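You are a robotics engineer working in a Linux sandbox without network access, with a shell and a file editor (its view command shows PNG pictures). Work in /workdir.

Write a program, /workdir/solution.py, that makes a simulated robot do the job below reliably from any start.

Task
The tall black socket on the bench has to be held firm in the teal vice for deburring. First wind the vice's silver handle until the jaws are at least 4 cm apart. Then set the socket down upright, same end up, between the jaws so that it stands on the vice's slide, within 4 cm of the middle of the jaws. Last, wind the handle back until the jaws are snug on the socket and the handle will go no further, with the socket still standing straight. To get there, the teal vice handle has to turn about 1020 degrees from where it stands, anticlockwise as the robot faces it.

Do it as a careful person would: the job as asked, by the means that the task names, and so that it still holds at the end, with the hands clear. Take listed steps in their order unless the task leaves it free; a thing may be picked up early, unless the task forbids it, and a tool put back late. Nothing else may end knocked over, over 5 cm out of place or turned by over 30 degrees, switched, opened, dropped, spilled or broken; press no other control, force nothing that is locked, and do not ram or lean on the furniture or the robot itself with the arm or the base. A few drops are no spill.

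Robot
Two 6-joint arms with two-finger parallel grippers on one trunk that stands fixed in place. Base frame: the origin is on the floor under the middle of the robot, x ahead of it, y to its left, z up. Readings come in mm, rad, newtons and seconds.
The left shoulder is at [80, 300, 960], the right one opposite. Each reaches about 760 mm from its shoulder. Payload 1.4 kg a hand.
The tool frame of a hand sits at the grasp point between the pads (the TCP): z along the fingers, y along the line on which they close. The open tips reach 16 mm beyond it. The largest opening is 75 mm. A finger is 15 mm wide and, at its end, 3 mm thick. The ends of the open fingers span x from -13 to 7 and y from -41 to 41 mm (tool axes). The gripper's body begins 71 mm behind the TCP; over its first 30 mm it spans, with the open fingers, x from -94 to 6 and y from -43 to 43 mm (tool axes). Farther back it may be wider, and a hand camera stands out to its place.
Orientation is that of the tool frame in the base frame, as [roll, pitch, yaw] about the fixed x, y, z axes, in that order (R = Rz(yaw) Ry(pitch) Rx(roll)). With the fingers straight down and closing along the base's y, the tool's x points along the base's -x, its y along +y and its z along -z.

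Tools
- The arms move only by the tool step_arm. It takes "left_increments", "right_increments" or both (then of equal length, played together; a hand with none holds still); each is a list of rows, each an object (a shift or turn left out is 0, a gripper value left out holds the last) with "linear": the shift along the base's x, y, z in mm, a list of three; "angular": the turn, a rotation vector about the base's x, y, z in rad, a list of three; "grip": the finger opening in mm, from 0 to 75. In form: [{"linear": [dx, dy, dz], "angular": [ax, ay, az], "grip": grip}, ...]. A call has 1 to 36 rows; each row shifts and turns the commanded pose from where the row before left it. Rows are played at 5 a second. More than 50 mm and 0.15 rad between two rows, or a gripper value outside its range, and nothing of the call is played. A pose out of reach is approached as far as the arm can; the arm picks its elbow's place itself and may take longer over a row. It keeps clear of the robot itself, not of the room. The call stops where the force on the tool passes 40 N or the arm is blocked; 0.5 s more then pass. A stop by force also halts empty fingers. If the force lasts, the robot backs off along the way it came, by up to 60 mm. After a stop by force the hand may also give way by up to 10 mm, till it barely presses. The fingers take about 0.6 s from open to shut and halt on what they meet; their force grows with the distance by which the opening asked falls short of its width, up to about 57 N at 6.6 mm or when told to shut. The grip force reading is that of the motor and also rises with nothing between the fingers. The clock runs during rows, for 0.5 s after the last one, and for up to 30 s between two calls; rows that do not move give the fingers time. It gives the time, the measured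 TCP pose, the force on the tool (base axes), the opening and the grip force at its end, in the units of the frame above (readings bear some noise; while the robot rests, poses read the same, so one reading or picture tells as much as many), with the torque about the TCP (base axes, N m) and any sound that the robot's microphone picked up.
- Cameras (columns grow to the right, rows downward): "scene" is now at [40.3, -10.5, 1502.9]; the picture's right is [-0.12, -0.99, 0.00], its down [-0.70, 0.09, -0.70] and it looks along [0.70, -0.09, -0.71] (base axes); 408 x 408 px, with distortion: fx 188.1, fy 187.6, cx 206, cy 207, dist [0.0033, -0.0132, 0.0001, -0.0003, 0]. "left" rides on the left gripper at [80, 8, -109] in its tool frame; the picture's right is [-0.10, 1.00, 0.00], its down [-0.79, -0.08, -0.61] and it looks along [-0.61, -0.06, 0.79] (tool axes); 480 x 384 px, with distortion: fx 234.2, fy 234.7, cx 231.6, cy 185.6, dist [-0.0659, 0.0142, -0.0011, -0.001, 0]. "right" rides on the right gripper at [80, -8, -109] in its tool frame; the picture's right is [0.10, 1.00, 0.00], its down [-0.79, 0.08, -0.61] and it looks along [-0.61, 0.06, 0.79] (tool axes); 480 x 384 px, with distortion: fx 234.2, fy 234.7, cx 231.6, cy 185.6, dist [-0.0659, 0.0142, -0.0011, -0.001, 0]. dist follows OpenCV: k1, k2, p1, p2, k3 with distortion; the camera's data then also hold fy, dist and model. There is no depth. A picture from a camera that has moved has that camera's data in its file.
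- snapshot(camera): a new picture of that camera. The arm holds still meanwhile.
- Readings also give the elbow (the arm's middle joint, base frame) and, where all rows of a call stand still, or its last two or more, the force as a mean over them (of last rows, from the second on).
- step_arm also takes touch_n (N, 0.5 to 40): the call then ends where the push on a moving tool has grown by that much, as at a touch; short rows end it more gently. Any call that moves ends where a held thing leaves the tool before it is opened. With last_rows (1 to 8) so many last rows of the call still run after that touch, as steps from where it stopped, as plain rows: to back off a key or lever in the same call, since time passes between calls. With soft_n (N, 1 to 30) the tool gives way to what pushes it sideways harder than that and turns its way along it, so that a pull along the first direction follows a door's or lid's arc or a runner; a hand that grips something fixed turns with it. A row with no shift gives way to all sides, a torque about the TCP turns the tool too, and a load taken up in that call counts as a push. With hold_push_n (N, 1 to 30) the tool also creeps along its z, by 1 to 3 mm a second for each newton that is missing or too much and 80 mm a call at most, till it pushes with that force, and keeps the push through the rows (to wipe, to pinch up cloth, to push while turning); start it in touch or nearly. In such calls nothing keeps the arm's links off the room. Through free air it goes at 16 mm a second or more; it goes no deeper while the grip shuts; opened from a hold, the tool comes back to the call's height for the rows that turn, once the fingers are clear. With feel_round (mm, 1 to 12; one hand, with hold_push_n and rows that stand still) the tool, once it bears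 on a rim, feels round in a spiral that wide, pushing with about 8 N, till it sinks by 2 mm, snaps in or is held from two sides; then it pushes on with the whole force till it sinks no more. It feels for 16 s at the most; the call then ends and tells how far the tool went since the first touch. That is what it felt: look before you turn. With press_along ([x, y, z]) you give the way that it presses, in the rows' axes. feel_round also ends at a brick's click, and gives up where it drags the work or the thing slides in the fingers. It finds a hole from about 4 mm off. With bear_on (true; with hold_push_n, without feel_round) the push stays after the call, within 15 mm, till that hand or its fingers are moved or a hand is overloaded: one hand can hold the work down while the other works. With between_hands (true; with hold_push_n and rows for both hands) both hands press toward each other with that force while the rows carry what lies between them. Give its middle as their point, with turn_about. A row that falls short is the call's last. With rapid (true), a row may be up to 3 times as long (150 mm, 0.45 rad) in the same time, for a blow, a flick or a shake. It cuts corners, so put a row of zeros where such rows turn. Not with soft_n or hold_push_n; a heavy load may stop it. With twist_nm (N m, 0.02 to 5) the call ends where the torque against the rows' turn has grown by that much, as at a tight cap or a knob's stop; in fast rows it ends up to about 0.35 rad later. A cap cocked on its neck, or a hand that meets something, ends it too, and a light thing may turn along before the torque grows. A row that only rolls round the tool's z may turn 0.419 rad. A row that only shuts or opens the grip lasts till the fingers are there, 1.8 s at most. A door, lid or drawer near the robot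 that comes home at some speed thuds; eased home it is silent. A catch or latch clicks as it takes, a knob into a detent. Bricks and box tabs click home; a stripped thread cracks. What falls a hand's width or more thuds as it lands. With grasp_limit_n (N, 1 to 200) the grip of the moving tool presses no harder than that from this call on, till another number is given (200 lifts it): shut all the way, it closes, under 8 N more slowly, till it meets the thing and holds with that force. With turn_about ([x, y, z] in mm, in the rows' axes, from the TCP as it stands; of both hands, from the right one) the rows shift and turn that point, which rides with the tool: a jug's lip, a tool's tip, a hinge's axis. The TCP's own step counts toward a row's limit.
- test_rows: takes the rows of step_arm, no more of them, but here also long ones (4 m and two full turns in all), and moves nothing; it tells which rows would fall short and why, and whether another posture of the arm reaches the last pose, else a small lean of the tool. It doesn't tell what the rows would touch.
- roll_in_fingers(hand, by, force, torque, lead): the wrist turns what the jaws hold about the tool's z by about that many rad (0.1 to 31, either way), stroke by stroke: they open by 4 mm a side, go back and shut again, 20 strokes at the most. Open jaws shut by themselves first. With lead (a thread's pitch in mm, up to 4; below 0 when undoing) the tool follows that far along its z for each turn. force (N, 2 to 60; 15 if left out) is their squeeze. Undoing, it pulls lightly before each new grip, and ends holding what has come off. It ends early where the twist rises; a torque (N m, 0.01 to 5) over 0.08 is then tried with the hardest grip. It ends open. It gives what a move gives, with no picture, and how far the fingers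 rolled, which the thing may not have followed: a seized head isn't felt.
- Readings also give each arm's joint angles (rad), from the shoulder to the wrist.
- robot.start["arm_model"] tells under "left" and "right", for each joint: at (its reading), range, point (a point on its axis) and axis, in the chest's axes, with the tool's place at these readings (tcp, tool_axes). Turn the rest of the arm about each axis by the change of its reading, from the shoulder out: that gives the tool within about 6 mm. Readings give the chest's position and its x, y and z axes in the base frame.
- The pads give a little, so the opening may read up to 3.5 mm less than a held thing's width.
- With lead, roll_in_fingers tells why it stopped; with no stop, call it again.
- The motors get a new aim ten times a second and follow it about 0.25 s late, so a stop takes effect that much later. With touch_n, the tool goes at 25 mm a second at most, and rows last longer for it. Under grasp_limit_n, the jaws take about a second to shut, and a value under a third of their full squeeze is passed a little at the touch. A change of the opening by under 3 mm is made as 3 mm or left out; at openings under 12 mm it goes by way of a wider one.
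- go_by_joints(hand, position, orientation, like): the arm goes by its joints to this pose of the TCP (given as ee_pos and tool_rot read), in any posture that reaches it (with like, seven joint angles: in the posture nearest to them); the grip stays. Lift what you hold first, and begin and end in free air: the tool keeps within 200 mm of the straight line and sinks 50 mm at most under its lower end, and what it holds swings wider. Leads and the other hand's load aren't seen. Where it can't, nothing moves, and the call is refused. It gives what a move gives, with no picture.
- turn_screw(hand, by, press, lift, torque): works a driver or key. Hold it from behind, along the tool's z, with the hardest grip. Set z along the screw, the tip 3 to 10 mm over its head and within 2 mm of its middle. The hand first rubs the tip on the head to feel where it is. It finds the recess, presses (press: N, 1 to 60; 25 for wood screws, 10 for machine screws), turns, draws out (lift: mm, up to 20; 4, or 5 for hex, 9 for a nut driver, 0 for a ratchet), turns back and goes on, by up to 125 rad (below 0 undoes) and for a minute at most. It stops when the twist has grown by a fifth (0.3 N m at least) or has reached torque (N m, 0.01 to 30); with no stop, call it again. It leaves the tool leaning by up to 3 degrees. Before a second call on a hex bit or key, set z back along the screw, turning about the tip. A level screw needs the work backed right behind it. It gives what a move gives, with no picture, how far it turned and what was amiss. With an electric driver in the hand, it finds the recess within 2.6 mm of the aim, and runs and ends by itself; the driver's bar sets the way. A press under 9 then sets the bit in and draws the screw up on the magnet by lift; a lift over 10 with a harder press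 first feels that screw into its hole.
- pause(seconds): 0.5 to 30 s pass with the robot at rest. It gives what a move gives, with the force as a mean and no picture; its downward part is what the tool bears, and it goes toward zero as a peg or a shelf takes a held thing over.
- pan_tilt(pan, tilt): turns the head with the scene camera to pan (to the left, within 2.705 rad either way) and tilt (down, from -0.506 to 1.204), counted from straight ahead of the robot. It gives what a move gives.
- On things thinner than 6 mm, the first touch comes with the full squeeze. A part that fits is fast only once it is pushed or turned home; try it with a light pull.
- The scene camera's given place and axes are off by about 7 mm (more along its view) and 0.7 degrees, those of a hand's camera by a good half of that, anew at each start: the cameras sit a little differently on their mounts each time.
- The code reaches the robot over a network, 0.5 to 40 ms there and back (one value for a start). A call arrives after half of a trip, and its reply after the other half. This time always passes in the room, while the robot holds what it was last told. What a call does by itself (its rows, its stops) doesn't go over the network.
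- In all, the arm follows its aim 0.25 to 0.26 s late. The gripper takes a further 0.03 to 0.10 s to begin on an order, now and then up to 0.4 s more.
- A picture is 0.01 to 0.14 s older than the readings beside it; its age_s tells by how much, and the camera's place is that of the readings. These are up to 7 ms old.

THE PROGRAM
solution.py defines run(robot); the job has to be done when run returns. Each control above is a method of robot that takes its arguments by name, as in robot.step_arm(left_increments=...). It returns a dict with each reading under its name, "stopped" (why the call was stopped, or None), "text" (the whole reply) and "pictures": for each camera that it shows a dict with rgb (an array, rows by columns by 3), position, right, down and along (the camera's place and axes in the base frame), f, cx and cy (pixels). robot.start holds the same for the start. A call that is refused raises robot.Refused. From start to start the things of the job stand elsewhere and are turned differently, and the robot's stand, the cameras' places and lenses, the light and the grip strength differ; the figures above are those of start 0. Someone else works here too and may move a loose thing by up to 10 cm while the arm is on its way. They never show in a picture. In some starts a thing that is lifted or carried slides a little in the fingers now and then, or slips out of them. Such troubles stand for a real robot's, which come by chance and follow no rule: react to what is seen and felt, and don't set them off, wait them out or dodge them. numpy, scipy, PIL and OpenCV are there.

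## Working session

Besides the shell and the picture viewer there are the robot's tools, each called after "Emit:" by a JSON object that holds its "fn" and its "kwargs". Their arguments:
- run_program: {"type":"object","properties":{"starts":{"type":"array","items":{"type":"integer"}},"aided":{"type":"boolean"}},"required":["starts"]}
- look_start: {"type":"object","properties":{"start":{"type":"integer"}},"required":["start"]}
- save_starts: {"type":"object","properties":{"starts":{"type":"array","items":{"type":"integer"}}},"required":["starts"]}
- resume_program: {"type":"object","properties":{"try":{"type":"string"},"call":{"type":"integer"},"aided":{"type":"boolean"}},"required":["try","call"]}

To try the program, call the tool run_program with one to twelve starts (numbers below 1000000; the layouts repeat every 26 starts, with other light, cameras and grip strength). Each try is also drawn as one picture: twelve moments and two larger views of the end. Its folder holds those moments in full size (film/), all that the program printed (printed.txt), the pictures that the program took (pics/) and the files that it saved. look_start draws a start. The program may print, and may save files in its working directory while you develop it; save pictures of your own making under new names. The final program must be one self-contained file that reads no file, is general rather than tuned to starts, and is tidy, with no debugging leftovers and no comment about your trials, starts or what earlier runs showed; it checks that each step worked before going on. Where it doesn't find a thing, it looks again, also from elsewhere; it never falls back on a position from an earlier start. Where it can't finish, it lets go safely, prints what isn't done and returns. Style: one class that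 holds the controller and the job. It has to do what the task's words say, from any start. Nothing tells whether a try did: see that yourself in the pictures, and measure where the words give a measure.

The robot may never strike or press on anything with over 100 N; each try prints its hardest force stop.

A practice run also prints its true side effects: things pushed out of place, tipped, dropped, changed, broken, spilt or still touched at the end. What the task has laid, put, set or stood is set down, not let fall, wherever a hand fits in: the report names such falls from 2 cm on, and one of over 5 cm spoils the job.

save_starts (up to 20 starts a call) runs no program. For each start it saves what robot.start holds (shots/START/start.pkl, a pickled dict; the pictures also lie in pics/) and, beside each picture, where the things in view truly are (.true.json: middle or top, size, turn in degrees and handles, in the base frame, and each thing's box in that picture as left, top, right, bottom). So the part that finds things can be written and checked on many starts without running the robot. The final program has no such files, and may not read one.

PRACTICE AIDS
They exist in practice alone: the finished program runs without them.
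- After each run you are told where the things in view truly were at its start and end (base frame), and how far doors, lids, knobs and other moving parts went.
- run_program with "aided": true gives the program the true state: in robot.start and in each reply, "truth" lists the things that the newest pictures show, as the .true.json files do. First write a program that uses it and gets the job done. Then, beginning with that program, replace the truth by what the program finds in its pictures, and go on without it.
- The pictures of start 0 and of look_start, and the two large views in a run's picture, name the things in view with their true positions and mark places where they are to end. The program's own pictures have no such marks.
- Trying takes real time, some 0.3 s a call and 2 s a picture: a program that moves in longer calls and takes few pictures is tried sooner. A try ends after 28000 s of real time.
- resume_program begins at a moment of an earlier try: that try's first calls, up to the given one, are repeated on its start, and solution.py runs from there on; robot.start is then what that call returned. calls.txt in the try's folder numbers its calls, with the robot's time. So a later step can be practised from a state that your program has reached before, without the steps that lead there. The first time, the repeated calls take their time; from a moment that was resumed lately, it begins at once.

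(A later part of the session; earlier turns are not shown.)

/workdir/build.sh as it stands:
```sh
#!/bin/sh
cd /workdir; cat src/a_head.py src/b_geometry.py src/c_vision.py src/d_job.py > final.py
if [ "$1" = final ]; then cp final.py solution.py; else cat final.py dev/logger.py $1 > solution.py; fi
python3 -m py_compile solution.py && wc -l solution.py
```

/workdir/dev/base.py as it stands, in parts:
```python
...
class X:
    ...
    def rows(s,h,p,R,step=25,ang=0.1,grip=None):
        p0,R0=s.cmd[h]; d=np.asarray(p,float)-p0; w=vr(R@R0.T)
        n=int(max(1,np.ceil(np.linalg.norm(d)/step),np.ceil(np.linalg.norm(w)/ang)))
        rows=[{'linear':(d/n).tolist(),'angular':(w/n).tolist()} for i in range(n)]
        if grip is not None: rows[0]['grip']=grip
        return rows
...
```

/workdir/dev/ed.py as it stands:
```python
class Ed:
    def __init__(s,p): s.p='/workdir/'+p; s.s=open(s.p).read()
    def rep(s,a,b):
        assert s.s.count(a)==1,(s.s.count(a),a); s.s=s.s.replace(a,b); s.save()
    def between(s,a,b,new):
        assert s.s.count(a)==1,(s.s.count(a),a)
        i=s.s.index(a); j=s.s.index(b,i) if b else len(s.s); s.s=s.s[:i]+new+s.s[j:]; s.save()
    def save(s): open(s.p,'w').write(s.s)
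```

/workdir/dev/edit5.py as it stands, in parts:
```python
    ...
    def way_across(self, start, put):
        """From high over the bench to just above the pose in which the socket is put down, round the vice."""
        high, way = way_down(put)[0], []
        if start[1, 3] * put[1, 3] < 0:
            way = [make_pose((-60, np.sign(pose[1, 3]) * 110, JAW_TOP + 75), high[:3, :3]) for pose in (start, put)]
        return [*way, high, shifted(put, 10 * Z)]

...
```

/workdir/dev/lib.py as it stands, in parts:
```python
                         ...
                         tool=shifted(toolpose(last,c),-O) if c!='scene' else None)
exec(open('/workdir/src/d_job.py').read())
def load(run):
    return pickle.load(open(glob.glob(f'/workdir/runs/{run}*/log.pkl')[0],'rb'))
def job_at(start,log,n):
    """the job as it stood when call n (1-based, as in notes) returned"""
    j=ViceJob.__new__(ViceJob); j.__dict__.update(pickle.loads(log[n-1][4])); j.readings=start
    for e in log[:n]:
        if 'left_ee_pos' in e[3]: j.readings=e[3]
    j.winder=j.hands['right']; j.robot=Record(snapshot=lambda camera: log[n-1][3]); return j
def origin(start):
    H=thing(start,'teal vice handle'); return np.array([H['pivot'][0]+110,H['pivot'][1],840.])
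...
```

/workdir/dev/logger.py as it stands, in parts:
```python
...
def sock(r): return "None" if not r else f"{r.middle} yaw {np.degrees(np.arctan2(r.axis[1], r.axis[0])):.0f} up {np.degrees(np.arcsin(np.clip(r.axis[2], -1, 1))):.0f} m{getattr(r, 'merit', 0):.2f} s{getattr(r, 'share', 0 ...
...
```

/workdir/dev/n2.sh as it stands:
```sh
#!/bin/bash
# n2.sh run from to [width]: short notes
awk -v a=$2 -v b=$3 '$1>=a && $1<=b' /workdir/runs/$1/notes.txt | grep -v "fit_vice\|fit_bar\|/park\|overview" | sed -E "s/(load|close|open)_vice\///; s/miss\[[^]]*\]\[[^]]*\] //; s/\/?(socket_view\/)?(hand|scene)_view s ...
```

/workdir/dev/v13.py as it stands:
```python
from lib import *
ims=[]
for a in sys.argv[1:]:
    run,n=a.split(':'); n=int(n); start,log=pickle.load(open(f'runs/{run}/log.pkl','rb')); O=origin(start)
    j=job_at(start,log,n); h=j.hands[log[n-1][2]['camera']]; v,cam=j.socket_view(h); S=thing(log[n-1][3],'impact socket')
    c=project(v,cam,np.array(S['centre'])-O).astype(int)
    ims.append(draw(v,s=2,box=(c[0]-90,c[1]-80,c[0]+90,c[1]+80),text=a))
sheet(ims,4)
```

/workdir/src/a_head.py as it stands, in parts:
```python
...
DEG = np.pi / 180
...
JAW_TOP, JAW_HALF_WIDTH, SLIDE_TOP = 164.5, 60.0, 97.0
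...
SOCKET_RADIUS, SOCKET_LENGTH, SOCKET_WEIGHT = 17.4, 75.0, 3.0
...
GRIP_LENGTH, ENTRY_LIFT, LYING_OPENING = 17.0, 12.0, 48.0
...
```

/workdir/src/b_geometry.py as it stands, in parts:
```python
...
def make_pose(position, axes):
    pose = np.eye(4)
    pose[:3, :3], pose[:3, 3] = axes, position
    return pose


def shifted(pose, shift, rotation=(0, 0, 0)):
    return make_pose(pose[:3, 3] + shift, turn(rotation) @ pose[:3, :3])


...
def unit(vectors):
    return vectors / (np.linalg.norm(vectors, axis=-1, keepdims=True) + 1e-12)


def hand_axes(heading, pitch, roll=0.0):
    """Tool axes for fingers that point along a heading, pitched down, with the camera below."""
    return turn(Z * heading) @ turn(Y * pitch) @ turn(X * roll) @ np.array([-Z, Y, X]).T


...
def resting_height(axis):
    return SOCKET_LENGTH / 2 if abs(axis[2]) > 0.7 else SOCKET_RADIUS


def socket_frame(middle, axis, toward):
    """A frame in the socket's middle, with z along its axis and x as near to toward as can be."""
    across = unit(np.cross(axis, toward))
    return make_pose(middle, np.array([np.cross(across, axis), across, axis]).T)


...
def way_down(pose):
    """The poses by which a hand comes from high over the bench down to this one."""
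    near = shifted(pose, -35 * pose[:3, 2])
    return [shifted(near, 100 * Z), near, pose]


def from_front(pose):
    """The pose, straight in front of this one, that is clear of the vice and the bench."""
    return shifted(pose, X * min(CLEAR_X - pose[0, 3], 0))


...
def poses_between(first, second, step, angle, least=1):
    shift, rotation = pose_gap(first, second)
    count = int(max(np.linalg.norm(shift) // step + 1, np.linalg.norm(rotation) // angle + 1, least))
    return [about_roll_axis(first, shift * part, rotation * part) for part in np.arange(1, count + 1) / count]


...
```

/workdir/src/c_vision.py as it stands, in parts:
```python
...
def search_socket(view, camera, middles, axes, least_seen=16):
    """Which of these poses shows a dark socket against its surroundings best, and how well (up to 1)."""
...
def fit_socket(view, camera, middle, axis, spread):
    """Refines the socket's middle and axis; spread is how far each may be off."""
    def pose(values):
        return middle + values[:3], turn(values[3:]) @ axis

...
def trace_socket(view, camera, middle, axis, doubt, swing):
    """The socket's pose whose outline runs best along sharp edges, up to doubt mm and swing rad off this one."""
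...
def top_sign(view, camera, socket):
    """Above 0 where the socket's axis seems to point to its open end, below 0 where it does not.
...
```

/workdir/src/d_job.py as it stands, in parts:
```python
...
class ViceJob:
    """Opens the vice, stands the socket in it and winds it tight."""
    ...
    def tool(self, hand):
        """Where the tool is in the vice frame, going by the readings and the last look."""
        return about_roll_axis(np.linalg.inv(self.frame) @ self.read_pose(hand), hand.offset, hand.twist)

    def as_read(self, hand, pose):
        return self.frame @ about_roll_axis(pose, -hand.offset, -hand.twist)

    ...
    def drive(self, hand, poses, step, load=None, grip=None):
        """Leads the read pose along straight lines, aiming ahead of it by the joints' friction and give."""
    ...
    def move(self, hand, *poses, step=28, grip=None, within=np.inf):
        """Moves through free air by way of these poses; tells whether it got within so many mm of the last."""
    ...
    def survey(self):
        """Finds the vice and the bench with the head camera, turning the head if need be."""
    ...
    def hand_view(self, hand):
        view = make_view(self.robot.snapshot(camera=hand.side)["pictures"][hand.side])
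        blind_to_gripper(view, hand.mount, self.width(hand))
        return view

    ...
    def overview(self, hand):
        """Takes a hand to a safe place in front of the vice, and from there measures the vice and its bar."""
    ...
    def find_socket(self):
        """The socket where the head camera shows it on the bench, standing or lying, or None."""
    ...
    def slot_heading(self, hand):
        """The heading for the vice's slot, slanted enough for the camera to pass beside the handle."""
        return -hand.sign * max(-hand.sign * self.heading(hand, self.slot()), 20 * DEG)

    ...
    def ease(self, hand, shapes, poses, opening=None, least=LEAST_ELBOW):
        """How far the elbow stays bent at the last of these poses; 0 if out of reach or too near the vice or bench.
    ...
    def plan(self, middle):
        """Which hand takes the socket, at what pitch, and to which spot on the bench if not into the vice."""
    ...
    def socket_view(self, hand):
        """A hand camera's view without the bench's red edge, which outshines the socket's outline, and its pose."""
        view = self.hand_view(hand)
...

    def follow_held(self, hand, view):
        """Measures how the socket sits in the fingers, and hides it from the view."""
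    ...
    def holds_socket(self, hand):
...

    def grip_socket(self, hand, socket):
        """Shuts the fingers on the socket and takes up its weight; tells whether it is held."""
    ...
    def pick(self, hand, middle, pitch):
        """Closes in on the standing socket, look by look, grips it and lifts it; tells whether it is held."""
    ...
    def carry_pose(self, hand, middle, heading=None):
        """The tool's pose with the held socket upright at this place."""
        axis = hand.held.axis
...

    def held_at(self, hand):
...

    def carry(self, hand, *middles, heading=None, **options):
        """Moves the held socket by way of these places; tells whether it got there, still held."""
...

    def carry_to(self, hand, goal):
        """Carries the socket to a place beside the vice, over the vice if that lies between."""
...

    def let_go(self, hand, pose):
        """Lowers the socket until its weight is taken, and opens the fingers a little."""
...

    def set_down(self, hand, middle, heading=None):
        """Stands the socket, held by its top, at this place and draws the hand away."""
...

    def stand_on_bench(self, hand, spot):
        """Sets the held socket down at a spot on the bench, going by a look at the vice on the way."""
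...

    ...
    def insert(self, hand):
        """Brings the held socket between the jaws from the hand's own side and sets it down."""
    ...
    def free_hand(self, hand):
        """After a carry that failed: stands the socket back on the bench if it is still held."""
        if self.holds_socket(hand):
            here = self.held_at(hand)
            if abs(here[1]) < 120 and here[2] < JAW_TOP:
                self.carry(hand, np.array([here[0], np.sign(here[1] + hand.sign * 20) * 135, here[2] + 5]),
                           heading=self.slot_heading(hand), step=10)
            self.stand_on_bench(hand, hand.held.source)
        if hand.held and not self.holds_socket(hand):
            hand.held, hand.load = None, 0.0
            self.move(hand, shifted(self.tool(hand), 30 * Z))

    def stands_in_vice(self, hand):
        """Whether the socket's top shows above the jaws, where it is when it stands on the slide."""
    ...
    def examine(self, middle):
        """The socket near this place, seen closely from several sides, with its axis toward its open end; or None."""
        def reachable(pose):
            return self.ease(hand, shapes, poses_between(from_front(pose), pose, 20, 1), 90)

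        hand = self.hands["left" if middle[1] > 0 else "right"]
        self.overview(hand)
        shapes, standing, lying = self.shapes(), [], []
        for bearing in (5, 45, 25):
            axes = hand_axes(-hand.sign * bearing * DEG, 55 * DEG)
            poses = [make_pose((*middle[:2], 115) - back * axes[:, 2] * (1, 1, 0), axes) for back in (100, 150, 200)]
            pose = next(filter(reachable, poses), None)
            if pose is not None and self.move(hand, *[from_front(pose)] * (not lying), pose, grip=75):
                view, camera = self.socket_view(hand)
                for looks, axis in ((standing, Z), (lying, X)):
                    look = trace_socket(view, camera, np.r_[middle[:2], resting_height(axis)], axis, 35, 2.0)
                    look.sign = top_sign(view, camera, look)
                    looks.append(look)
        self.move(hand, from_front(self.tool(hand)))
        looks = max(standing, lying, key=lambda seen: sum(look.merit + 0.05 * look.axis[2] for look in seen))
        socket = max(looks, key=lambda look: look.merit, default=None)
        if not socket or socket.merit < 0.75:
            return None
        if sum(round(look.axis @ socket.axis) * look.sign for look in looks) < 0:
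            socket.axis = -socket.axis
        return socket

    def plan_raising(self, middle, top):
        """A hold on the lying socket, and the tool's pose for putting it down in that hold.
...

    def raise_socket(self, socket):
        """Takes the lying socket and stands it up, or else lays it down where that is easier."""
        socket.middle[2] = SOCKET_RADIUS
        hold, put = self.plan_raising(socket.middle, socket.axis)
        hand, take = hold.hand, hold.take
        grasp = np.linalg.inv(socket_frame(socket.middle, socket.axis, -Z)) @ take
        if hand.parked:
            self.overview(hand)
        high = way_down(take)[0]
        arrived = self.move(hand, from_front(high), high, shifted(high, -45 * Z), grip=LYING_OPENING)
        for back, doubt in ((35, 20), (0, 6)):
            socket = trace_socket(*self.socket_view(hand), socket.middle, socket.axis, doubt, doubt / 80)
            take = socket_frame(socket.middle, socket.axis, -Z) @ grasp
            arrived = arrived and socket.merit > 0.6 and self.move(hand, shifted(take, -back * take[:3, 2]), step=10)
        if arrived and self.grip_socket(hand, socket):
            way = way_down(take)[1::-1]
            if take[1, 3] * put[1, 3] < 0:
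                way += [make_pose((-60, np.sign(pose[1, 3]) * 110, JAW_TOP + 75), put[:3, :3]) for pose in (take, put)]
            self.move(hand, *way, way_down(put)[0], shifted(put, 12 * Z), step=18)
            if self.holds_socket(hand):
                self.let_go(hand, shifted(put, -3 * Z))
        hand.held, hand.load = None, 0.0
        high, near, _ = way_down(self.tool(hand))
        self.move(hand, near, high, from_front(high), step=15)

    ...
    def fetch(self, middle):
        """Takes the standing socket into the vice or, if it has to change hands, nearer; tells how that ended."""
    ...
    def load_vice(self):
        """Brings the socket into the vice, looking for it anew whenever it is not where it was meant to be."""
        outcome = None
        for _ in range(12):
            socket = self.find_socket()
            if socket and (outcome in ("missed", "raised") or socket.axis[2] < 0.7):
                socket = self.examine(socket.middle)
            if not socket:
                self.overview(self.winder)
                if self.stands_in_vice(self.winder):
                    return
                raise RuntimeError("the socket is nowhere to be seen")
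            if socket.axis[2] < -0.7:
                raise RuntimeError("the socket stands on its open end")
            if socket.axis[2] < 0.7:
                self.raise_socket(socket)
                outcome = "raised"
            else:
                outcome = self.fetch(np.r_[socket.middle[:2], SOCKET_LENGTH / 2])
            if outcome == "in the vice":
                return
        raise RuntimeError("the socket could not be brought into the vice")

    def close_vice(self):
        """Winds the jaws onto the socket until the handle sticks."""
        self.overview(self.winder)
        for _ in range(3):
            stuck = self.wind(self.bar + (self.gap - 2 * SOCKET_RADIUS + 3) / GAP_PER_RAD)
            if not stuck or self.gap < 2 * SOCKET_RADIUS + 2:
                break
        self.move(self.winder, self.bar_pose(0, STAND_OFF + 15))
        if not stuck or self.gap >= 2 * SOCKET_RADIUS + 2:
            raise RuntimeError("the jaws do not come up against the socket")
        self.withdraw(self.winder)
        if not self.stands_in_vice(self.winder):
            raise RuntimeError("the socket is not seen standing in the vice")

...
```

```bash
cd /workdir/dev && python3 - <<'E'
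from ed import Ed
e=Ed('src/d_job.py')
e.rep("""            poses = [make_pose((*middle[:2], 115) - back * axes[:, 2] * (1, 1, 0), axes) for back in (100, 150, 200)]
""","""            poses = [make_pose((*middle[:2], 115) - back * axes[:, 2] * (1, 1, 0), axes) for back in range(100, 351, 50)]
""")
e.between("    def raise_socket(self, socket):","        hand.held, hand.load = None, 0.0\n        high, near, _",'''    def way_across(self, hand, take, put):
        """The poses by which a hand carries the socket from one hold to another, no higher than it has to."""
        ends, shapes = [way_down(pose)[1] for pose in (take, put)], self.shapes()
        if take[1, 3] * put[1, 3] < 0:
            over = [make_pose((-60, np.sign(pose[1, 3]) * 110, JAW_TOP + 75), put[:3, :3]) for pose in ends]
            return [ends[0], way_down(take)[0], *over, way_down(put)[0]]
        for lift in (15, 45, 75, 100):
            way = [shifted(pose, lift * Z) for pose in ends]
            if self.ease(hand, shapes, poses_between(*way, 20, 0.15), LYING_OPENING, least=0.25):
                break
        return [ends[0], *way]

    def raise_socket(self, socket):
        """Takes the lying socket and stands it up, or else lays it down where that is easier."""
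        socket.middle[2] = SOCKET_RADIUS
        hold, put = self.plan_raising(socket.middle, socket.axis)
        hand, take = hold.hand, hold.take
        grasp = np.linalg.inv(socket_frame(socket.middle, socket.axis, -Z)) @ take
        if hand.parked:
            self.overview(hand)
        high = way_down(take)[0]
        arrived = self.move(hand, from_front(high), high, shifted(high, -45 * Z), grip=LYING_OPENING)
        for back, doubt in ((35, 20), (0, 6)):
            socket = trace_socket(*self.socket_view(hand), socket.middle, socket.axis, doubt, doubt / 80)
            take = socket_frame(socket.middle, socket.axis, -Z) @ grasp
            arrived = arrived and socket.merit > 0.6 and self.move(hand, shifted(take, -back * take[:3, 2]), step=10)
        if arrived and self.grip_socket(hand, socket):
            self.move(hand, *self.way_across(hand, take, put), shifted(put, 12 * Z), step=18)
            if self.holds_socket(hand):
                self.let_go(hand, shifted(put, -3 * Z))
''')
e.between("        outcome = None\n        for _ in range(12):","    def close_vice",'''        outcome = None
        for _ in range(16):
            socket = self.find_socket()
            if not socket:
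                self.overview(self.winder)
                if self.stands_in_vice(self.winder):
                    return
                raise RuntimeError("the socket is nowhere to be seen")
            if outcome in ("missed", "raised") or socket.axis[2] < 0.7:
                socket = self.examine(socket.middle) or socket
            ...
''')
E
cd /workdir; grep -n "\.\.\.$" -B16 -A6 src/d_job.py | tail -30
```

```text
612-        if hand.held:
613-            raise RuntimeError("the socket could not be set down")
614-        return "moved"
615-
616-    def load_vice(self):
617-        """Brings the socket into the vice, looking for it anew whenever it is not where it was meant to be."""
618-        outcome = None
619-        for _ in range(16):
620-            socket = self.find_socket()
621-            if not socket:
622-                self.overview(self.winder)
623-                if self.stands_in_vice(self.winder):
624-                    return
625-                raise RuntimeError("the socket is nowhere to be seen")
626-            if outcome in ("missed", "raised") or socket.axis[2] < 0.7:
627-                socket = self.examine(socket.middle) or socket
628:            ...
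629-    def close_vice(self):
630-        """Winds the jaws onto the socket until the handle sticks."""
631-        self.overview(self.winder)
632-        for _ in range(3):
633-            stuck = self.wind(self.bar + (self.gap - 2 * SOCKET_RADIUS + 3) / GAP_PER_RAD)
634-            if not stuck or self.gap < 2 * SOCKET_RADIUS + 2:
```

```bash
cd /workdir/dev && python3 - <<'E'
from ed import Ed
e=Ed('src/d_job.py')
e.between("        outcome = None\n        for _ in range(16):","    def close_vice",'''        outcome = "undisturbed"
        for _ in range(16):
            socket = self.find_socket()
            if not socket:
                self.overview(self.winder)
                if self.stands_in_vice(self.winder):
                    return
                raise RuntimeError("the socket is nowhere to be seen")
            if outcome != "undisturbed" or socket.axis[2] < 0.7:
                socket = self.examine(socket.middle) or (socket if socket.axis[2] > 0.7 else None)
            outcome = "in doubt"
            if not socket:
                continue
            if socket.axis[2] < -0.7:
                raise RuntimeError("the socket stands on its open end")
            if socket.axis[2] < 0.7:
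                self.raise_socket(socket)
            else:
                outcome = self.fetch(np.r_[socket.middle[:2], SOCKET_LENGTH / 2])
            if outcome == "in the vice":
                return
        raise RuntimeError("the socket could not be brought into the vice")

''')
e.between("    def examine(self, middle):","    def plan_raising(",'''    def look_from(self, hand, middle, bearing):
        """A hand camera's view of a place on the bench along this bearing, and its pose; None if out of reach."""
        shapes, axes = self.shapes(), hand_axes(bearing, 55 * DEG)
        for back in range(100, 351, 50):
            pose = make_pose((*middle[:2], 115) - back * axes[:, 2] * (1, 1, 0), axes)
            if self.ease(hand, shapes, poses_between(from_front(pose), pose, 20, 1), 90):
                arrived = self.move(hand, from_front(pose), pose, grip=75)
                seen = self.socket_view(hand)
                self.move(hand, from_front(pose))
                return seen if arrived else None
        return None

    def examine(self, middle):
        """The socket near this place, seen closely from several sides, with its axis toward its open end; or None."""
        hand = self.hands["left" if middle[1] > 0 else "right"]
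        self.overview(hand)
        standing, lying, socket = [], [], None
        for bearing in (5, 45, 25, 65, -20):
            seen = self.look_from(hand, middle, -hand.sign * bearing * DEG)
            if not seen:
                continue
            for looks, axis in ((standing, Z), (lying, X)):
                looks.append(trace_socket(*seen, np.r_[middle[:2], resting_height(axis)], axis, 35, 2.0))
                looks[-1].sign = top_sign(*seen, looks[-1])
            looks = max(standing, lying, key=lambda kind: sum(look.merit + 0.05 * look.axis[2] for look in kind))
            best = max(looks, key=lambda look: look.merit)
            sign = 2 * best.axis[2] + sum(round(look.axis @ best.axis) * look.sign for look in looks)
            socket = Record(middle=best.middle, axis=best.axis * np.sign(sign)) if best.merit > 0.75 else None
            if socket and len(looks) > 1 and abs(sign) > 1.8:
                break
        return socket

''')
e.between("        if not self.pick(hand, middle, pitch) and not hand.held:","    def load_vice",'''        if self.pick(hand, middle, pitch):
            if spot is None:
                if self.insert(hand) and self.stands_in_vice(hand):
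                    return "in the vice"
            elif self.stand_on_bench(hand, spot):
                return "undisturbed"
        if hand.held:
            self.free_hand(hand)
        return "in doubt"

''')
e.between("    def stand_on_bench(self, hand, spot):","    def lowest_middle",'''    def stand_on_bench(self, hand, spot):
        """Sets the held socket down at a spot on the bench; tells whether it got there."""
        if not self.carry_to(hand, spot + 25 * Z):
            return False
        self.follow_held(hand, self.hand_view(hand))
        if not self.carry(hand, spot + 10 * Z, step=8):
            return False
        self.set_down(hand, spot)
        return True

''')
e.between("    def free_hand(self, hand):","    def stands_in_vice",'''    def free_hand(self, hand):
        """After a carry that failed: stands the socket back on the bench if it is still held."""
        for _ in range(2):
            if not self.holds_socket(hand):
                break
            here = self.held_at(hand)
            if abs(here[1]) < 120 and here[2] < JAW_TOP:
                self.carry(hand, np.array([here[0], np.sign(here[1] + hand.sign * 20) * 135, here[2] + 5]),
                           heading=self.slot_heading(hand), step=10)
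            if self.stand_on_bench(hand, hand.held.source):
                return
        if self.holds_socket(hand):
            raise RuntimeError("the socket could not be set down")
        hand.held, hand.load = None, 0.0
        self.move(hand, shifted(self.tool(hand), 30 * Z))

''')
E
cd /workdir; cat > dev/x3.py <<'E'

def trial(self):
    self.survey(); self.overview(self.winder)
    socket = self.find_socket(); self.overview(self.plan(socket.middle)[0])
    hand, pitch, _ = self.plan(socket.middle)
    rng = np.random.default_rng(int(self.robot.start['pictures']['scene']['rgb'].sum()))
    if self.pick(hand, socket.middle, pitch):
        pose = self.as_read(hand, self.carry_pose(hand, hand.held.source + (5, 70, 100)))
        play = self.play; k = int(rng.integers(1, 3))
        def dropping(hand, rows):
            rows[k]['grip'] = 50.0; return play(hand, rows)
        self.play = dropping; self.drive(hand, [pose], 28); del self.play
    hand.held, hand.load = None, 0.0
    for _ in range(6):
        socket = self.find_socket(); socket = socket and self.examine(socket.middle)
        if not socket or abs(socket.axis[2]) > 0.7: break
        self.raise_socket(socket)
    print('RESULT', sock(socket), self.robot.truth['impact socket'].get('tilt'))
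ViceJob.run = trial
E
./build.sh dev/x3.py
```

```text
1384 solution.py
```

Emit:
{"fn": "run_program", "kwargs": {"starts": [0,4,23,6,10,12,16,2,11,5,27,33], "aided": true}}

```text
start 0: the program ran to its end; ended at 174 s after 87 calls; force stops 0; side effects: none; picture: runs/021_start0/film.png
truly, at the start (base frame, mm): teal vice handle middle [633.0, 70.0, 915.0], turned to 1620.0 degrees (shut 0.0, open 2880.0); impact socket middle [710.0, -150.0, 877.0], turned -90.0 degrees; teal vice jaws top [729.0, 70.0, 937.0], turned -90.0 degrees; socket middle [700.0, 251.0, 859.0], turned -90.0 degrees; teal vice jaw middle [722.0, 70.0, 930.0], slid to 27.0 (shut 0.0, open 48.0)
truly, at the end (base frame, mm): teal vice handle middle [633.0, 70.0, 915.0], turned to 1620.0 degrees (shut 0.0, open 2880.0); impact socket middle [689.0, -120.0, 877.0], turned -120.0 degrees; teal vice jaw middle [722.0, 70.0, 930.0], slid to 27.0 (shut 0.0, open 48.0); socket middle [541.0, 622.0, 949.0], turned -101.0 degrees
truly, parts that move: teal vice handle turns from 0 (shut) to 2880 (open) degrees: 1620 at the start, 1620 to 1620 on the way, 1620 at the end; teal vice jaw slides from 0 (shut) to 48 (open) mm: 27 at the start, 27 to 27 on the way, 27 at the end
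RESULT [ -53.2 -193.9   38.1] yaw 0 up 90 m0.00 s0.00 0

start 4: the program ran to its end; ended at 102 s after 51 calls; force stops 0; side effects: none; picture: runs/021_start4/film.png
truly, at the start (base frame, mm): teal vice handle middle [633.0, 20.0, 915.0], turned to 1620.0 degrees (shut 0.0, open 2880.0); impact socket middle [710.0, -200.0, 877.0], turned -90.0 degrees; teal vice jaws top [729.0, 20.0, 937.0], turned -90.0 degrees; socket middle [700.0, 201.0, 859.0], turned -90.0 degrees; teal vice jaw middle [722.0, 20.0, 930.0], slid to 27.0 (shut 0.0, open 48.0)
truly, at the end (base frame, mm): teal vice handle middle [633.0, 20.0, 915.0], turned to 1619.9 degrees (shut 0.0, open 2880.0); impact socket middle [695.0, -162.0, 877.0], turned 178.0 degrees; teal vice jaws top [729.0, 20.0, 937.0], turned -90.0 degrees; teal vice jaw middle [722.0, 20.0, 930.0], slid to 27.0 (shut 0.0, open 48.0); socket middle [541.0, 572.0, 949.0], turned -101.0 degrees
truly, parts that move: teal vice handle turns from 0 (shut) to 2880 (open) degrees: 1620 at the start, 1619.9 to 1620 on the way, 1619.9 at the end; teal vice jaw slides from 0 (shut) to 48 (open) mm: 27 at the start, 27 to 27 on the way, 27 at the end
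RESULT [ -43.4 -186.2   35.3] yaw 0 up 90 m0.00 s0.00 0

start 23: the program ran to its end; ended at 138 s after 70 calls; force stops 0; side effects: none; picture: runs/021_start23/film.png
truly, at the start (base frame, mm): teal vice handle middle [583.0, -30.0, 915.0], turned to 1620.0 degrees (shut 0.0, open 2880.0); impact socket middle [660.0, -250.0, 877.0], turned -90.0 degrees; teal vice jaws top [680.0, -30.0, 937.0], turned -90.0 degrees; socket middle [650.0, 151.0, 859.0], turned -90.0 degrees; teal vice jaw middle [672.0, -30.0, 930.0], slid to 27.0 (shut 0.0, open 48.0)
truly, at the end (base frame, mm): teal vice handle middle [583.0, -30.0, 915.0], turned to 1617.3 degrees (shut 0.0, open 2880.0); impact socket middle [641.0, -219.0, 877.0], turned -18.0 degrees; teal vice jaws top [680.0, -30.0, 937.0], turned -90.0 degrees; socket middle [491.0, 522.0, 949.0], turned -101.0 degrees; teal vice jaw middle [672.0, -30.0, 930.0], slid to 27.0 (shut 0.0, open 48.0); moving half of the red hose pliers middle [497.0, 666.0, 936.0], turned to 0.0 degrees (shut 0.0, open 30.0); hose pliers middle [513.0, 658.0, 936.0], turned -85.0 degrees
truly, parts that move: teal vice handle turns from 0 (shut) to 2880 (open) degrees: 1620 at the start, 1617.3 to 1620 on the way, 1617.3 at the end; teal vice jaw slides from 0 (shut) to 48 (open) mm: 27 at the start, 27 to 27 on the way, 27 at the end; moving half of the red hose pliers turns from 0 (shut) to 30 (open) degrees: 0 at the start, 0 to 0 on the way, 0 at the end
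RESULT [ -50.4 -189.9   37.3] yaw 0 up 90 m0.00 s0.00 0

start 6: the program ran to its end; ended at 139 s after 66 calls; force stops 0; side effects: impact socket x5 tipped; picture: runs/021_start6/film.png
truly, at the start (base frame, mm): teal vice handle middle [583.0, 20.0, 915.0], turned to 1620.0 degrees (shut 0.0, open 2880.0); impact socket middle [660.0, -200.0, 877.0], turned -90.0 degrees; teal vice jaws top [680.0, 20.0, 937.0], turned -90.0 degrees; socket middle [650.0, 201.0, 859.0], turned -90.0 degrees; teal vice jaw middle [672.0, 20.0, 930.0], slid to 27.0 (shut 0.0, open 48.0)
truly, at the end (base frame, mm): teal vice handle middle [583.0, 20.0, 915.0], turned to 1620.0 degrees (shut 0.0, open 2880.0); impact socket middle [793.0, -159.0, 857.0], turned 14.0 degrees; teal vice jaws top [680.0, 20.0, 937.0], turned -90.0 degrees; teal vice jaw middle [672.0, 20.0, 930.0], slid to 27.0 (shut 0.0, open 48.0); socket middle [491.0, 572.0, 949.0], turned -101.0 degrees; moving half of the red hose pliers middle [497.0, 716.0, 936.0], turned to 0.0 degrees (shut 0.0, open 30.0); socket middle [650.0, 201.0, 859.0], turned -90.0 degrees; hose pliers middle [513.0, 708.0, 936.0], turned -85.0 degrees
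truly, parts that move: teal vice handle turns from 0 (shut) to 2880 (open) degrees: 1620 at the start, 1620 to 1620 on the way, 1620 at the end; teal vice jaw slides from 0 (shut) to 48 (open) mm: 27 at the start, 27 to 27 on the way, 27 at the end; moving half of the red hose pliers turns from 0 (shut) to 30 (open) degrees: 0 at the start, 0 to 0 on the way, 0 at the end
Traceback (most recent call last):
  File "solution.py", line 1361, in run
    spy.job = job = ViceJob(spy); job.run()
                                  ~~~~~~~^^
  File "solution.py", line 1382, in trial
    self.raise_socket(socket)
    ~~~~~~~~~~~~~~~~~^^^^^^^^
  File "solution.py", line 1211, in raise_socket
    hold, put = self.plan_raising(socket.middle, socket.axis)
                ~~~~~~~~~~~~~~~~~^^^^^^^^^^^^^^^^^^^^^^^^^^^^
  File "solution.py", line 1344, in g
    r = f(self, *a, **k); note('     ' + name, show(self, r, *a)); return r
  File "solution.py", line 1194, in plan_raising
    raise RuntimeError("the socket has fallen over where it cannot be reached")
RuntimeError: the socket has fallen over where it cannot be reached

start 10: the program ran to its end; ended at 170 s after 86 calls; force stops 0; side effects: none; picture: runs/021_start10/film.png
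truly, at the start (base frame, mm): teal vice handle middle [583.0, 70.0, 915.0], turned to 1620.0 degrees (shut 0.0, open 2880.0); impact socket middle [660.0, -150.0, 877.0], turned -90.0 degrees; teal vice jaws top [680.0, 70.0, 937.0], turned -90.0 degrees; socket middle [650.0, 251.0, 859.0], turned -90.0 degrees; teal vice jaw middle [672.0, 70.0, 930.0], slid to 27.0 (shut 0.0, open 48.0)
truly, at the end (base frame, mm): teal vice handle middle [583.0, 70.0, 915.0], turned to 1620.0 degrees (shut 0.0, open 2880.0); impact socket middle [639.0, -113.0, 877.0], turned 41.0 degrees; teal vice jaws top [680.0, 70.0, 937.0], turned -90.0 degrees; teal vice jaw middle [672.0, 70.0, 930.0], slid to 27.0 (shut 0.0, open 48.0); socket middle [491.0, 622.0, 949.0], turned -101.0 degrees
truly, parts that move: teal vice handle turns from 0 (shut) to 2880 (open) degrees: 1620 at the start, 1620 to 1620 on the way, 1620 at the end; teal vice jaw slides from 0 (shut) to 48 (open) mm: 27 at the start, 27 to 27 on the way, 27 at the end
RESULT [ -46.5 -190.6   36.1] yaw 0 up 90 m0.00 s0.00 0

start 12: the program ran to its end; ended at 43 s after 20 calls; force stops 0; side effects: none; picture: runs/021_start12/film.png
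truly, at the start (base frame, mm): teal vice handle middle [583.0, 120.0, 915.0], turned to 1620.0 degrees (shut 0.0, open 2880.0); impact socket middle [660.0, -100.0, 877.0], turned -90.0 degrees; socket middle [650.0, 301.0, 859.0], turned -90.0 degrees; teal vice jaw middle [672.0, 120.0, 930.0], slid to 27.0 (shut 0.0, open 48.0)
truly, at the end (base frame, mm): teal vice handle middle [583.0, 120.0, 915.0], turned to 1620.0 degrees (shut 0.0, open 2880.0); impact socket middle [660.0, -100.0, 877.0], turned -90.0 degrees; teal vice jaws top [680.0, 120.0, 937.0], turned -90.0 degrees; teal vice jaw middle [672.0, 120.0, 930.0], slid to 27.0 (shut 0.0, open 48.0); socket middle [491.0, 672.0, 949.0], turned -101.0 degrees
truly, parts that move: teal vice handle turns from 0 (shut) to 2880 (open) degrees: 1620 at the start, 1620 to 1620 on the way, 1620 at the end; teal vice jaw slides from 0 (shut) to 48 (open) mm: 27 at the start, 27 to 27 on the way, 27 at the end
RESULT [ -36.2 -219.8   39. ] yaw 0 up 90 m0.00 s0.00 0

start 16: the program ran to its end; ended at 102 s after 52 calls; force stops 0; side effects: none; picture: runs/021_start16/film.png
truly, at the start (base frame, mm): teal vice handle middle [533.0, 20.0, 915.0], turned to 1620.0 degrees (shut 0.0, open 2880.0); impact socket middle [610.0, -200.0, 877.0], turned -90.0 degrees; teal vice jaws top [630.0, 20.0, 937.0], turned -90.0 degrees; socket middle [600.0, 201.0, 859.0], turned -90.0 degrees; teal vice jaw middle [622.0, 20.0, 930.0], slid to 27.0 (shut 0.0, open 48.0); moving half of the red hose pliers middle [447.0, 716.0, 936.0], turned to 0.0 degrees (shut 0.0, open 30.0)
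truly, at the end (base frame, mm): teal vice handle middle [533.0, 20.0, 915.0], turned to 1619.1 degrees (shut 0.0, open 2880.0); impact socket middle [587.0, -170.0, 877.0], turned -171.0 degrees; teal vice jaws top [630.0, 20.0, 937.0], turned -90.0 degrees; socket middle [441.0, 572.0, 949.0], turned -101.0 degrees; teal vice jaw middle [622.0, 20.0, 930.0], slid to 27.0 (shut 0.0, open 48.0); moving half of the red hose pliers middle [447.0, 716.0, 936.0], turned to 0.0 degrees (shut 0.0, open 30.0); hose pliers middle [463.0, 708.0, 936.0], turned -85.0 degrees; socket middle [600.0, 201.0, 859.0], turned -90.0 degrees
truly, parts that move: teal vice handle turns from 0 (shut) to 2880 (open) degrees: 1620 at the start, 1619.1 to 1620 on the way, 1619.1 at the end; teal vice jaw slides from 0 (shut) to 48 (open) mm: 27 at the start, 27 to 27 on the way, 27 at the end; moving half of the red hose pliers turns from 0 (shut) to 30 (open) degrees: 0 at the start, 0 to 0 on the way, 0 at the end
RESULT [ -46.  -191.6   35. ] yaw 0 up 90 m0.00 s0.00 0

start 2: the program ran to its end; ended at 173 s after 83 calls; force stops 0; side effects: none; picture: runs/021_start2/film.png
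truly, at the start (base frame, mm): teal vice handle middle [533.0, 70.0, 915.0], turned to 1620.0 degrees (shut 0.0, open 2880.0); impact socket middle [610.0, -150.0, 877.0], turned -90.0 degrees; teal vice jaws top [630.0, 70.0, 937.0], turned -90.0 degrees; socket middle [600.0, 251.0, 859.0], turned -90.0 degrees; teal vice jaw middle [622.0, 70.0, 930.0], slid to 27.0 (shut 0.0, open 48.0)
truly, at the end (base frame, mm): teal vice handle middle [533.0, 70.0, 915.0], turned to 1620.0 degrees (shut 0.0, open 2880.0); impact socket middle [586.0, -114.0, 877.0], turned -179.0 degrees; teal vice jaws top [630.0, 70.0, 937.0], turned -90.0 degrees; teal vice jaw middle [622.0, 70.0, 930.0], slid to 27.0 (shut 0.0, open 48.0); socket middle [441.0, 622.0, 949.0], turned -101.0 degrees; socket middle [600.0, 251.0, 859.0], turned -90.0 degrees; moving half of the red hose pliers middle [447.0, 766.0, 936.0], turned to 0.0 degrees (shut 0.0, open 30.0); hose pliers middle [463.0, 758.0, 936.0], turned -85.0 degrees
truly, parts that move: teal vice handle turns from 0 (shut) to 2880 (open) degrees: 1620 at the start, 1620 to 1620 on the way, 1620 at the end; teal vice jaw slides from 0 (shut) to 48 (open) mm: 27 at the start, 27 to 27 on the way, 27 at the end; moving half of the red hose pliers turns from 0 (shut) to 30 (open) degrees: 0 at the start, 0 to 0 on the way, 0 at the end
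RESULT [ -56.4 -183.5   36.4] yaw 0 up 90 m0.00 s0.00 0

start 11: the program ran to its end; ended at 163 s after 79 calls; force stops 0; side effects: none; picture: runs/021_start11/film.png
truly, at the start (base frame, mm): teal vice handle middle [533.0, 120.0, 915.0], turned to 1620.0 degrees (shut 0.0, open 2880.0); impact socket middle [610.0, -100.0, 877.0], turned -90.0 degrees; socket middle [600.0, 301.0, 859.0], turned -90.0 degrees; teal vice jaw middle [622.0, 120.0, 930.0], slid to 27.0 (shut 0.0, open 48.0)
truly, at the end (base frame, mm): teal vice handle middle [534.0, 120.0, 915.0], turned to 1610.5 degrees (shut 0.0, open 2880.0); impact socket middle [592.0, -69.0, 877.0], turned 32.0 degrees; teal vice jaw middle [622.0, 120.0, 930.0], slid to 26.8 (shut 0.0, open 48.0); socket middle [441.0, 672.0, 949.0], turned -101.0 degrees; socket middle [600.0, 301.0, 859.0], turned -90.0 degrees
truly, parts that move: teal vice handle turns from 0 (shut) to 2880 (open) degrees: 1620 at the start, 1610.5 to 1620 on the way, 1610.5 at the end; teal vice jaw slides from 0 (shut) to 48 (open) mm: 27 at the start, 26.8 to 27 on the way, 26.8 at the end
RESULT [ -53.5 -190.    36.4] yaw 0 up 90 m0.00 s0.00 0

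start 5: the program ran to its end; ended at 107 s after 53 calls; force stops 0; side effects: none; picture: runs/021_start5/film.png
truly, at the start (base frame, mm): teal vice handle middle [533.0, 170.0, 915.0], turned to 1620.0 degrees (shut 0.0, open 2880.0); impact socket middle [610.0, -50.0, 877.0], turned -90.0 degrees; socket middle [600.0, 351.0, 859.0], turned -90.0 degrees; teal vice jaw middle [622.0, 170.0, 930.0], slid to 27.0 (shut 0.0, open 48.0); socket middle [441.0, 722.0, 949.0], turned -101.0 degrees
truly, at the end (base frame, mm): teal vice handle middle [533.0, 170.0, 915.0], turned to 1620.0 degrees (shut 0.0, open 2880.0); impact socket middle [587.0, -18.0, 877.0], turned -161.0 degrees; teal vice jaw middle [622.0, 170.0, 930.0], slid to 27.0 (shut 0.0, open 48.0); socket middle [441.0, 722.0, 949.0], turned -101.0 degrees; socket middle [600.0, 351.0, 859.0], turned -90.0 degrees
truly, parts that move: teal vice handle turns from 0 (shut) to 2880 (open) degrees: 1620 at the start, 1620 to 1620 on the way, 1620 at the end; teal vice jaw slides from 0 (shut) to 48 (open) mm: 27 at the start, 27 to 27 on the way, 27 at the end
RESULT [ -52.7 -194.9   35.4] yaw 0 up 90 m0.00 s0.00 0

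start 27: the program ran to its end; ended at 57 s after 30 calls; force stops 0; side effects: impact socket x5 tipped; impact socket x5 was dropped, not set down; impact socket was let fall 7 cm into its place; picture: runs/021_start27/film.png
truly, at the start (base frame, mm): teal vice handle middle [633.0, 70.0, 915.0], turned to 1620.0 degrees (shut 0.0, open 2880.0); impact socket middle [710.0, -150.0, 877.0], turned -90.0 degrees; socket middle [700.0, 251.0, 859.0], turned -90.0 degrees; teal vice jaw middle [722.0, 70.0, 930.0], slid to 27.0 (shut 0.0, open 48.0)
truly, at the end (base frame, mm): teal vice handle middle [633.0, 70.0, 915.0], turned to 1620.0 degrees (shut 0.0, open 2880.0); impact socket middle [776.0, -110.0, 857.0], turned -85.0 degrees; teal vice jaw middle [722.0, 70.0, 930.0], slid to 27.0 (shut 0.0, open 48.0); socket middle [541.0, 622.0, 949.0], turned -101.0 degrees
truly, parts that move: teal vice handle turns from 0 (shut) to 2880 (open) degrees: 1620 at the start, 1620 to 1620 on the way, 1620 at the end; teal vice jaw slides from 0 (shut) to 48 (open) mm: 27 at the start, 27 to 27 on the way, 27 at the end
Traceback (most recent call last):
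  File "solution.py", line 1361, in run
    spy.job = job = ViceJob(spy); job.run()
                                  ~~~~~~~^^
  File "solution.py", line 1382, in trial
    self.raise_socket(socket)
    ~~~~~~~~~~~~~~~~~^^^^^^^^
  File "solution.py", line 1211, in raise_socket
    hold, put = self.plan_raising(socket.middle, socket.axis)
                ~~~~~~~~~~~~~~~~~^^^^^^^^^^^^^^^^^^^^^^^^^^^^
  File "solution.py", line 1344, in g
    r = f(self, *a, **k); note('     ' + name, show(self, r, *a)); return r
  File "solution.py", line 1194, in plan_raising
    raise RuntimeError("the socket has fallen over where it cannot be reached")
RuntimeError: the socket has fallen over where it cannot be reached

start 33: the program ran to its end; ended at 36 s after 21 calls; force stops 0; side effects: impact socket x5 on the floor; picture: runs/021_start33/film.png
truly, at the start (base frame, mm): teal vice handle middle [533.0, 70.0, 915.0], turned to 1620.0 degrees (shut 0.0, open 2880.0); impact socket middle [610.0, -150.0, 877.0], turned -90.0 degrees; teal vice jaws top [630.0, 70.0, 937.0], turned -90.0 degrees; socket middle [600.0, 251.0, 859.0], turned -90.0 degrees; teal vice jaw middle [622.0, 70.0, 930.0], slid to 27.0 (shut 0.0, open 48.0)
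truly, at the end (base frame, mm): teal vice handle middle [533.0, 70.0, 915.0], turned to 1620.0 degrees (shut 0.0, open 2880.0); impact socket middle [391.0, -188.0, 37.0], turned 30.0 degrees; teal vice jaws top [630.0, 70.0, 937.0], turned -90.0 degrees; socket middle [600.0, 251.0, 859.0], turned -90.0 degrees
truly, parts that move: teal vice handle turns from 0 (shut) to 2880 (open) degrees: 1620 at the start, 1620 to 1620 on the way, 1620 at the end; teal vice jaw slides from 0 (shut) to 48 (open) mm: 27 at the start, 27 to 27 on the way, 27 at the end
RESULT None 0
```

```bash
cd /workdir && dev/n2.sh 021_start6 16 200 135 | grep -v "top_sign\|grip_socket/press\|PIC\|examine/\|up 90 m0.[345]"; echo; dev/n2.sh 021_start33 15 22 135;  echo; dev/n2.sh 021_start12 5 12 135; for s in 11 23 16; do grep -o "^ *[0-9]* [a-z_/]* .* H[0-9]*" runs/021_start$s/notes.txt | awk '{if ($NF!=p) print $1,$2,$4,$5,$6,$7,$8,$NF; p=$NF}'; done
```

```text
 16 pick/carry/move r t29 at[-31.3 -220.9 88.8] el1.74 w33.3 S[-36. -220. 57.] t1
 17 r t31 at[-16.6 -151. 202.5] el1.51 w50.4 S[-87. -226. 17.] t90
 20 find_socket [-81.4 -228. 17.4] yaw 30 up 0 m0.93 s0.00
 25 trace_socket [-79.2 -223.7 15.7] yaw 22 up 0 m0.94 s0.00
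 28 trace_socket [-86.7 -211.5 20.6] yaw 23 up 0 m0.98 s0.00
 28 examine [-86.7 -211.5 20.6] yaw -157 up -0 m0.00 s0.00
 28 plan_raising right ease 0.97 grasp [-8. 0. 0.] lean -42 pitch 48 put [-62.5 -201. 23.5] pitch 35
 29 rs/move r t58 at[-107.8 -218.5 105.3] el1.23 w48.1 S[-87. -227. 17.] t91
 30 trace_socket [-82.8 -220.9 15.7] yaw -157 up 0 m0.98 s0.00
 31 rs/move r t60 at[-104.4 -229.7 49.9] el1.36 w48.1 S[-87. -227. 17.] t91
 32 trace_socket [-83.3 -221.7 20.7] yaw -156 up 0 m0.92 s0.00
 33 rs/move r t62 at[-85.2 -223.8 27.5] el1.24 w48.1 S[-87. -227. 17.] t91
 34 rs/grip_socket/set_grip r t63 at[-85.3 -222.5 27.6] el1.23 w33.3 S[-86. -228. 17.] t90
 36 rs/move r t71 at[-60.4 -201.5 39.9] el1.13 w33.3 S[-48. -212. 25.] t89
 37 rs/let_go/press r t74 at[-55.2 -200.3 36.1] el1.15 w33.3 S[-43. -210. 23.] t89
 38 rs/let_go/press r t75 at[-55.6 -200.6 35.4] el1.16 w33.3 S[-43. -210. 23.] t89
 39 rs/let_go/set_grip r t77 at[-53.4 -200. 37.7] el1.15 w39.5 S[-30. -209. 17.] t90
 40 rs/let_go/set_grip r t78 at[-52.2 -199.6 38.5] el1.15 w43.2 S[-30. -209. 17.] t90
 41 rs/move r t83 at[-229.1 -226.3 157.7] el1.92 w43.4 S[-33. -210. 17.] t90
 43 find_socket [-33.4 -208. 17.4] yaw 105 up 0 m0.99 s0.00
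 48 trace_socket [-40.2 -213.6 26.2] yaw -82 up 0 m0.92 s0.00
 51 trace_socket [-35.2 -187.4 26. ] yaw -81 up 0 m0.85 s0.00
 51 examine [-40.2 -213.6 26.2] yaw -82 up 0 m0.00 s0.00
 51 plan_raising right ease 0.93 grasp [-8. 0. 0.] lean 8 pitch 49 put [-65.3 -191.7 37.5] pitch 8
 52 rs/move r t112 at[-67. -221. 105.6] el1.17 w48.1 S[-33. -210. 17.] t90
 53 trace_socket [-35.8 -210.2 21. ] yaw -81 up 0 m0.91 s0.00
 54 rs/move r t115 at[-62.1 -219.7 53.3] el1.24 w48.1 S[-33. -210. 17.] t90
 55 trace_socket [-36.3 -211.2 24.4] yaw -82 up 0 m0.90 s0.00
 56 rs/move r t117 at[-41.3 -215.8 39.9] el1.11 w48.1 S[-12. -206. 17.] t90
 57 rs/grip_socket/set_grip r t118 at[-37.1 -212.8 35.4] el1.09 w0.0 S[96. -180. 17.] t90
 58 rs/grip_socket/set_grip r t120 at[-32.7 -212.4 39.5] el1.09 w47.8 S[100. -179. 17.] t90
 59 rs/move r t125 at[-227.2 -220.7 167.8] el1.95 w48.1 S[100. -179. 17.] t90
 61 find_socket [106.6 -180. 17.4] yaw 105 up 0 m1.00 s0.00
 66 trace_socket [105.5 -187.7 20.8] yaw -75 up 0 m0.84 s0.00
 66 examine [105.5 -187.7 20.8] yaw -75 up 0 m0.00 s0.00
 66 Traceback (most recent call last):

 15 pick/grip_socket/press r t26 at[-33.7 -218.8 68. ] el1.94 w33.3 S[-33. -221. 38.] t1
 16 pick/carry/move r t28 at[-35. -217. 92.6] el1.92 w33.3 S[-34. -219. 62.] t1
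 17 r t30 at[-21.6 -146.4 206.9] el1.61 w50.3 S[-156. -262. -24.] t151
 20 find_socket PIC S[-252. -258. -803.] t0
 21 find_socket PIC S[-252. -258. -803.] t0
 21 find_socket None

 5 find_socket PIC S[-33. -220. 37.] t0
 5 find_socket [-38.1 -224. 37.5] yaw 0 up 90 m0.99 s0.00
 5 plan left 9 None
 7 plan left 15 None
 8 pick/move l t20 at[-112.1 -172.1 91.6] el1.67 w75.0 S[-33. -220. 37.] t0
 9 pick PIC S[-33. -220. 37.] t0
 9 locate_socket None
 12 find_socket PIC S[-33. -220. 37.] t0
 12 find_socket [-38.1 -224. 37.5] yaw 0 up 90 m0.99 s0.00
1 overview/park t4 at[-413.7 272. 202.7] miss[-0.3 H1620
61 raise_socket/move t122 at[ -56.6 -130.6 32.2] H1613
62 raise_socket/grip_socket/set_grip t124 at[ -55.2 -129.5 32.3] H1610
1 overview/park t4 at[-467.5 420.2 203.3] miss[-0.6 H1620
52 raise_socket/move t98 at[ -74.8 -135.4 32.6] H1618
53 raise_socket/grip_socket/set_grip t100 at[ -69.2 -133.2 32.7] H1617
1 overview/park t4 at[-427.8 371.4 218.1] miss[ H1620
34 raise_socket/move t61 at[ -57.8 -138.5 19.4] H1619
```

```bash
cd /workdir && python3 dev/v13.py 021_start12:9 019_start38:92 019_start38:90 019_start38:111; cat > dev/v20.py <<'E'
from lib import *
for a in sys.argv[1:]:
    run,n=a.split(':'); n=int(n); start,log=pickle.load(open(f'runs/{run}/log.pkl','rb')); O=origin(start)
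    j=job_at(start,log,n); h=j.hands[log[n-1][2]['camera']]; view,camera=j.socket_view(h); middle=np.array([-35,-222,39.]); doubt=32 if n<20 else 14
    level, upward = np.linspace(-doubt, doubt, 17), np.linspace(-14, 14, 9)
    found = search_socket(view, camera, middle + np.array(list(product(level, level, upward))), Z)
    ray = unit(found.middle - camera[:3, 3])
    print(a,found.middle,found.merit,[(f.middle.round().tolist(),round(f.share,2)) for f in (fit_socket(view, camera, found.middle + farther * ray, Z, [8] * 3 + [0.02] * 3) for farther in (0, 8, -8, 16, 28))])
    t=trace_socket(view,camera,middle,Z,doubt,0); print('  trace',t.middle,t.merit)
E
python3 dev/v20.py 021_start12:9 019_start38:92 019_start38:90 019_start38:111
```

```text
021_start12:9 [ -39.  -214.    42.5] 0.8039257526397705 [([-38.0, -216.0, 44.0], np.float64(0.62)), ([-29.0, -221.0, 42.0], np.float64(0.81)), ([-38.0, -215.0, 44.0], np.float64(0.56)), ([-29.0, -221.0, 42.0], np.float64(0.84)), ([-29.0, -221.0, 42.0], np.float64(0.84))]
  trace [ -40.21 -228.64   34.52] 0.1612844169139862
019_start38:92 [ -40.25 -211.5    35.5 ] 0.8564215766059028 [([-43.0, -212.0, 37.0], np.float64(0.45)), ([-39.0, -214.0, 39.0], np.float64(0.56)), ([-39.0, -214.0, 39.0], np.float64(0.5)), ([-39.0, -214.0, 39.0], np.float64(0.56)), ([-29.0, -220.0, 37.0], np.float64(0.44))]
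  trace [ -33.32 -222.46   34.52] 0.2035386711359024
019_start38:90 [ -35.  -218.5   42.5] 0.733666181564331 [([-30.0, -222.0, 42.0], np.float64(0.88)), ([-30.0, -222.0, 42.0], np.float64(0.88)), ([-30.0, -222.0, 42.0], np.float64(0.84)), ([-30.0, -222.0, 42.0], np.float64(0.88)), ([-30.0, -222.0, 42.0], np.float64(0.88))]
  trace [ -33.32 -222.46   34.52] 0.4613502323627472
019_start38:111 [ -35.  -218.5   42.5] 0.8452013731002808 [([-30.0, -222.0, 43.0], np.float64(0.91)), ([-30.0, -222.0, 43.0], np.float64(0.91)), ([-30.0, -222.0, 43.0], np.float64(0.91)), ([-30.0, -222.0, 43.0], np.float64(0.91)), ([-30.0, -222.0, 43.0], np.float64(0.91))]
  trace [ -33.32 -222.46   34.52] 0.3886725604534149<string>:552: RuntimeWarning: invalid value encountered in divide
```

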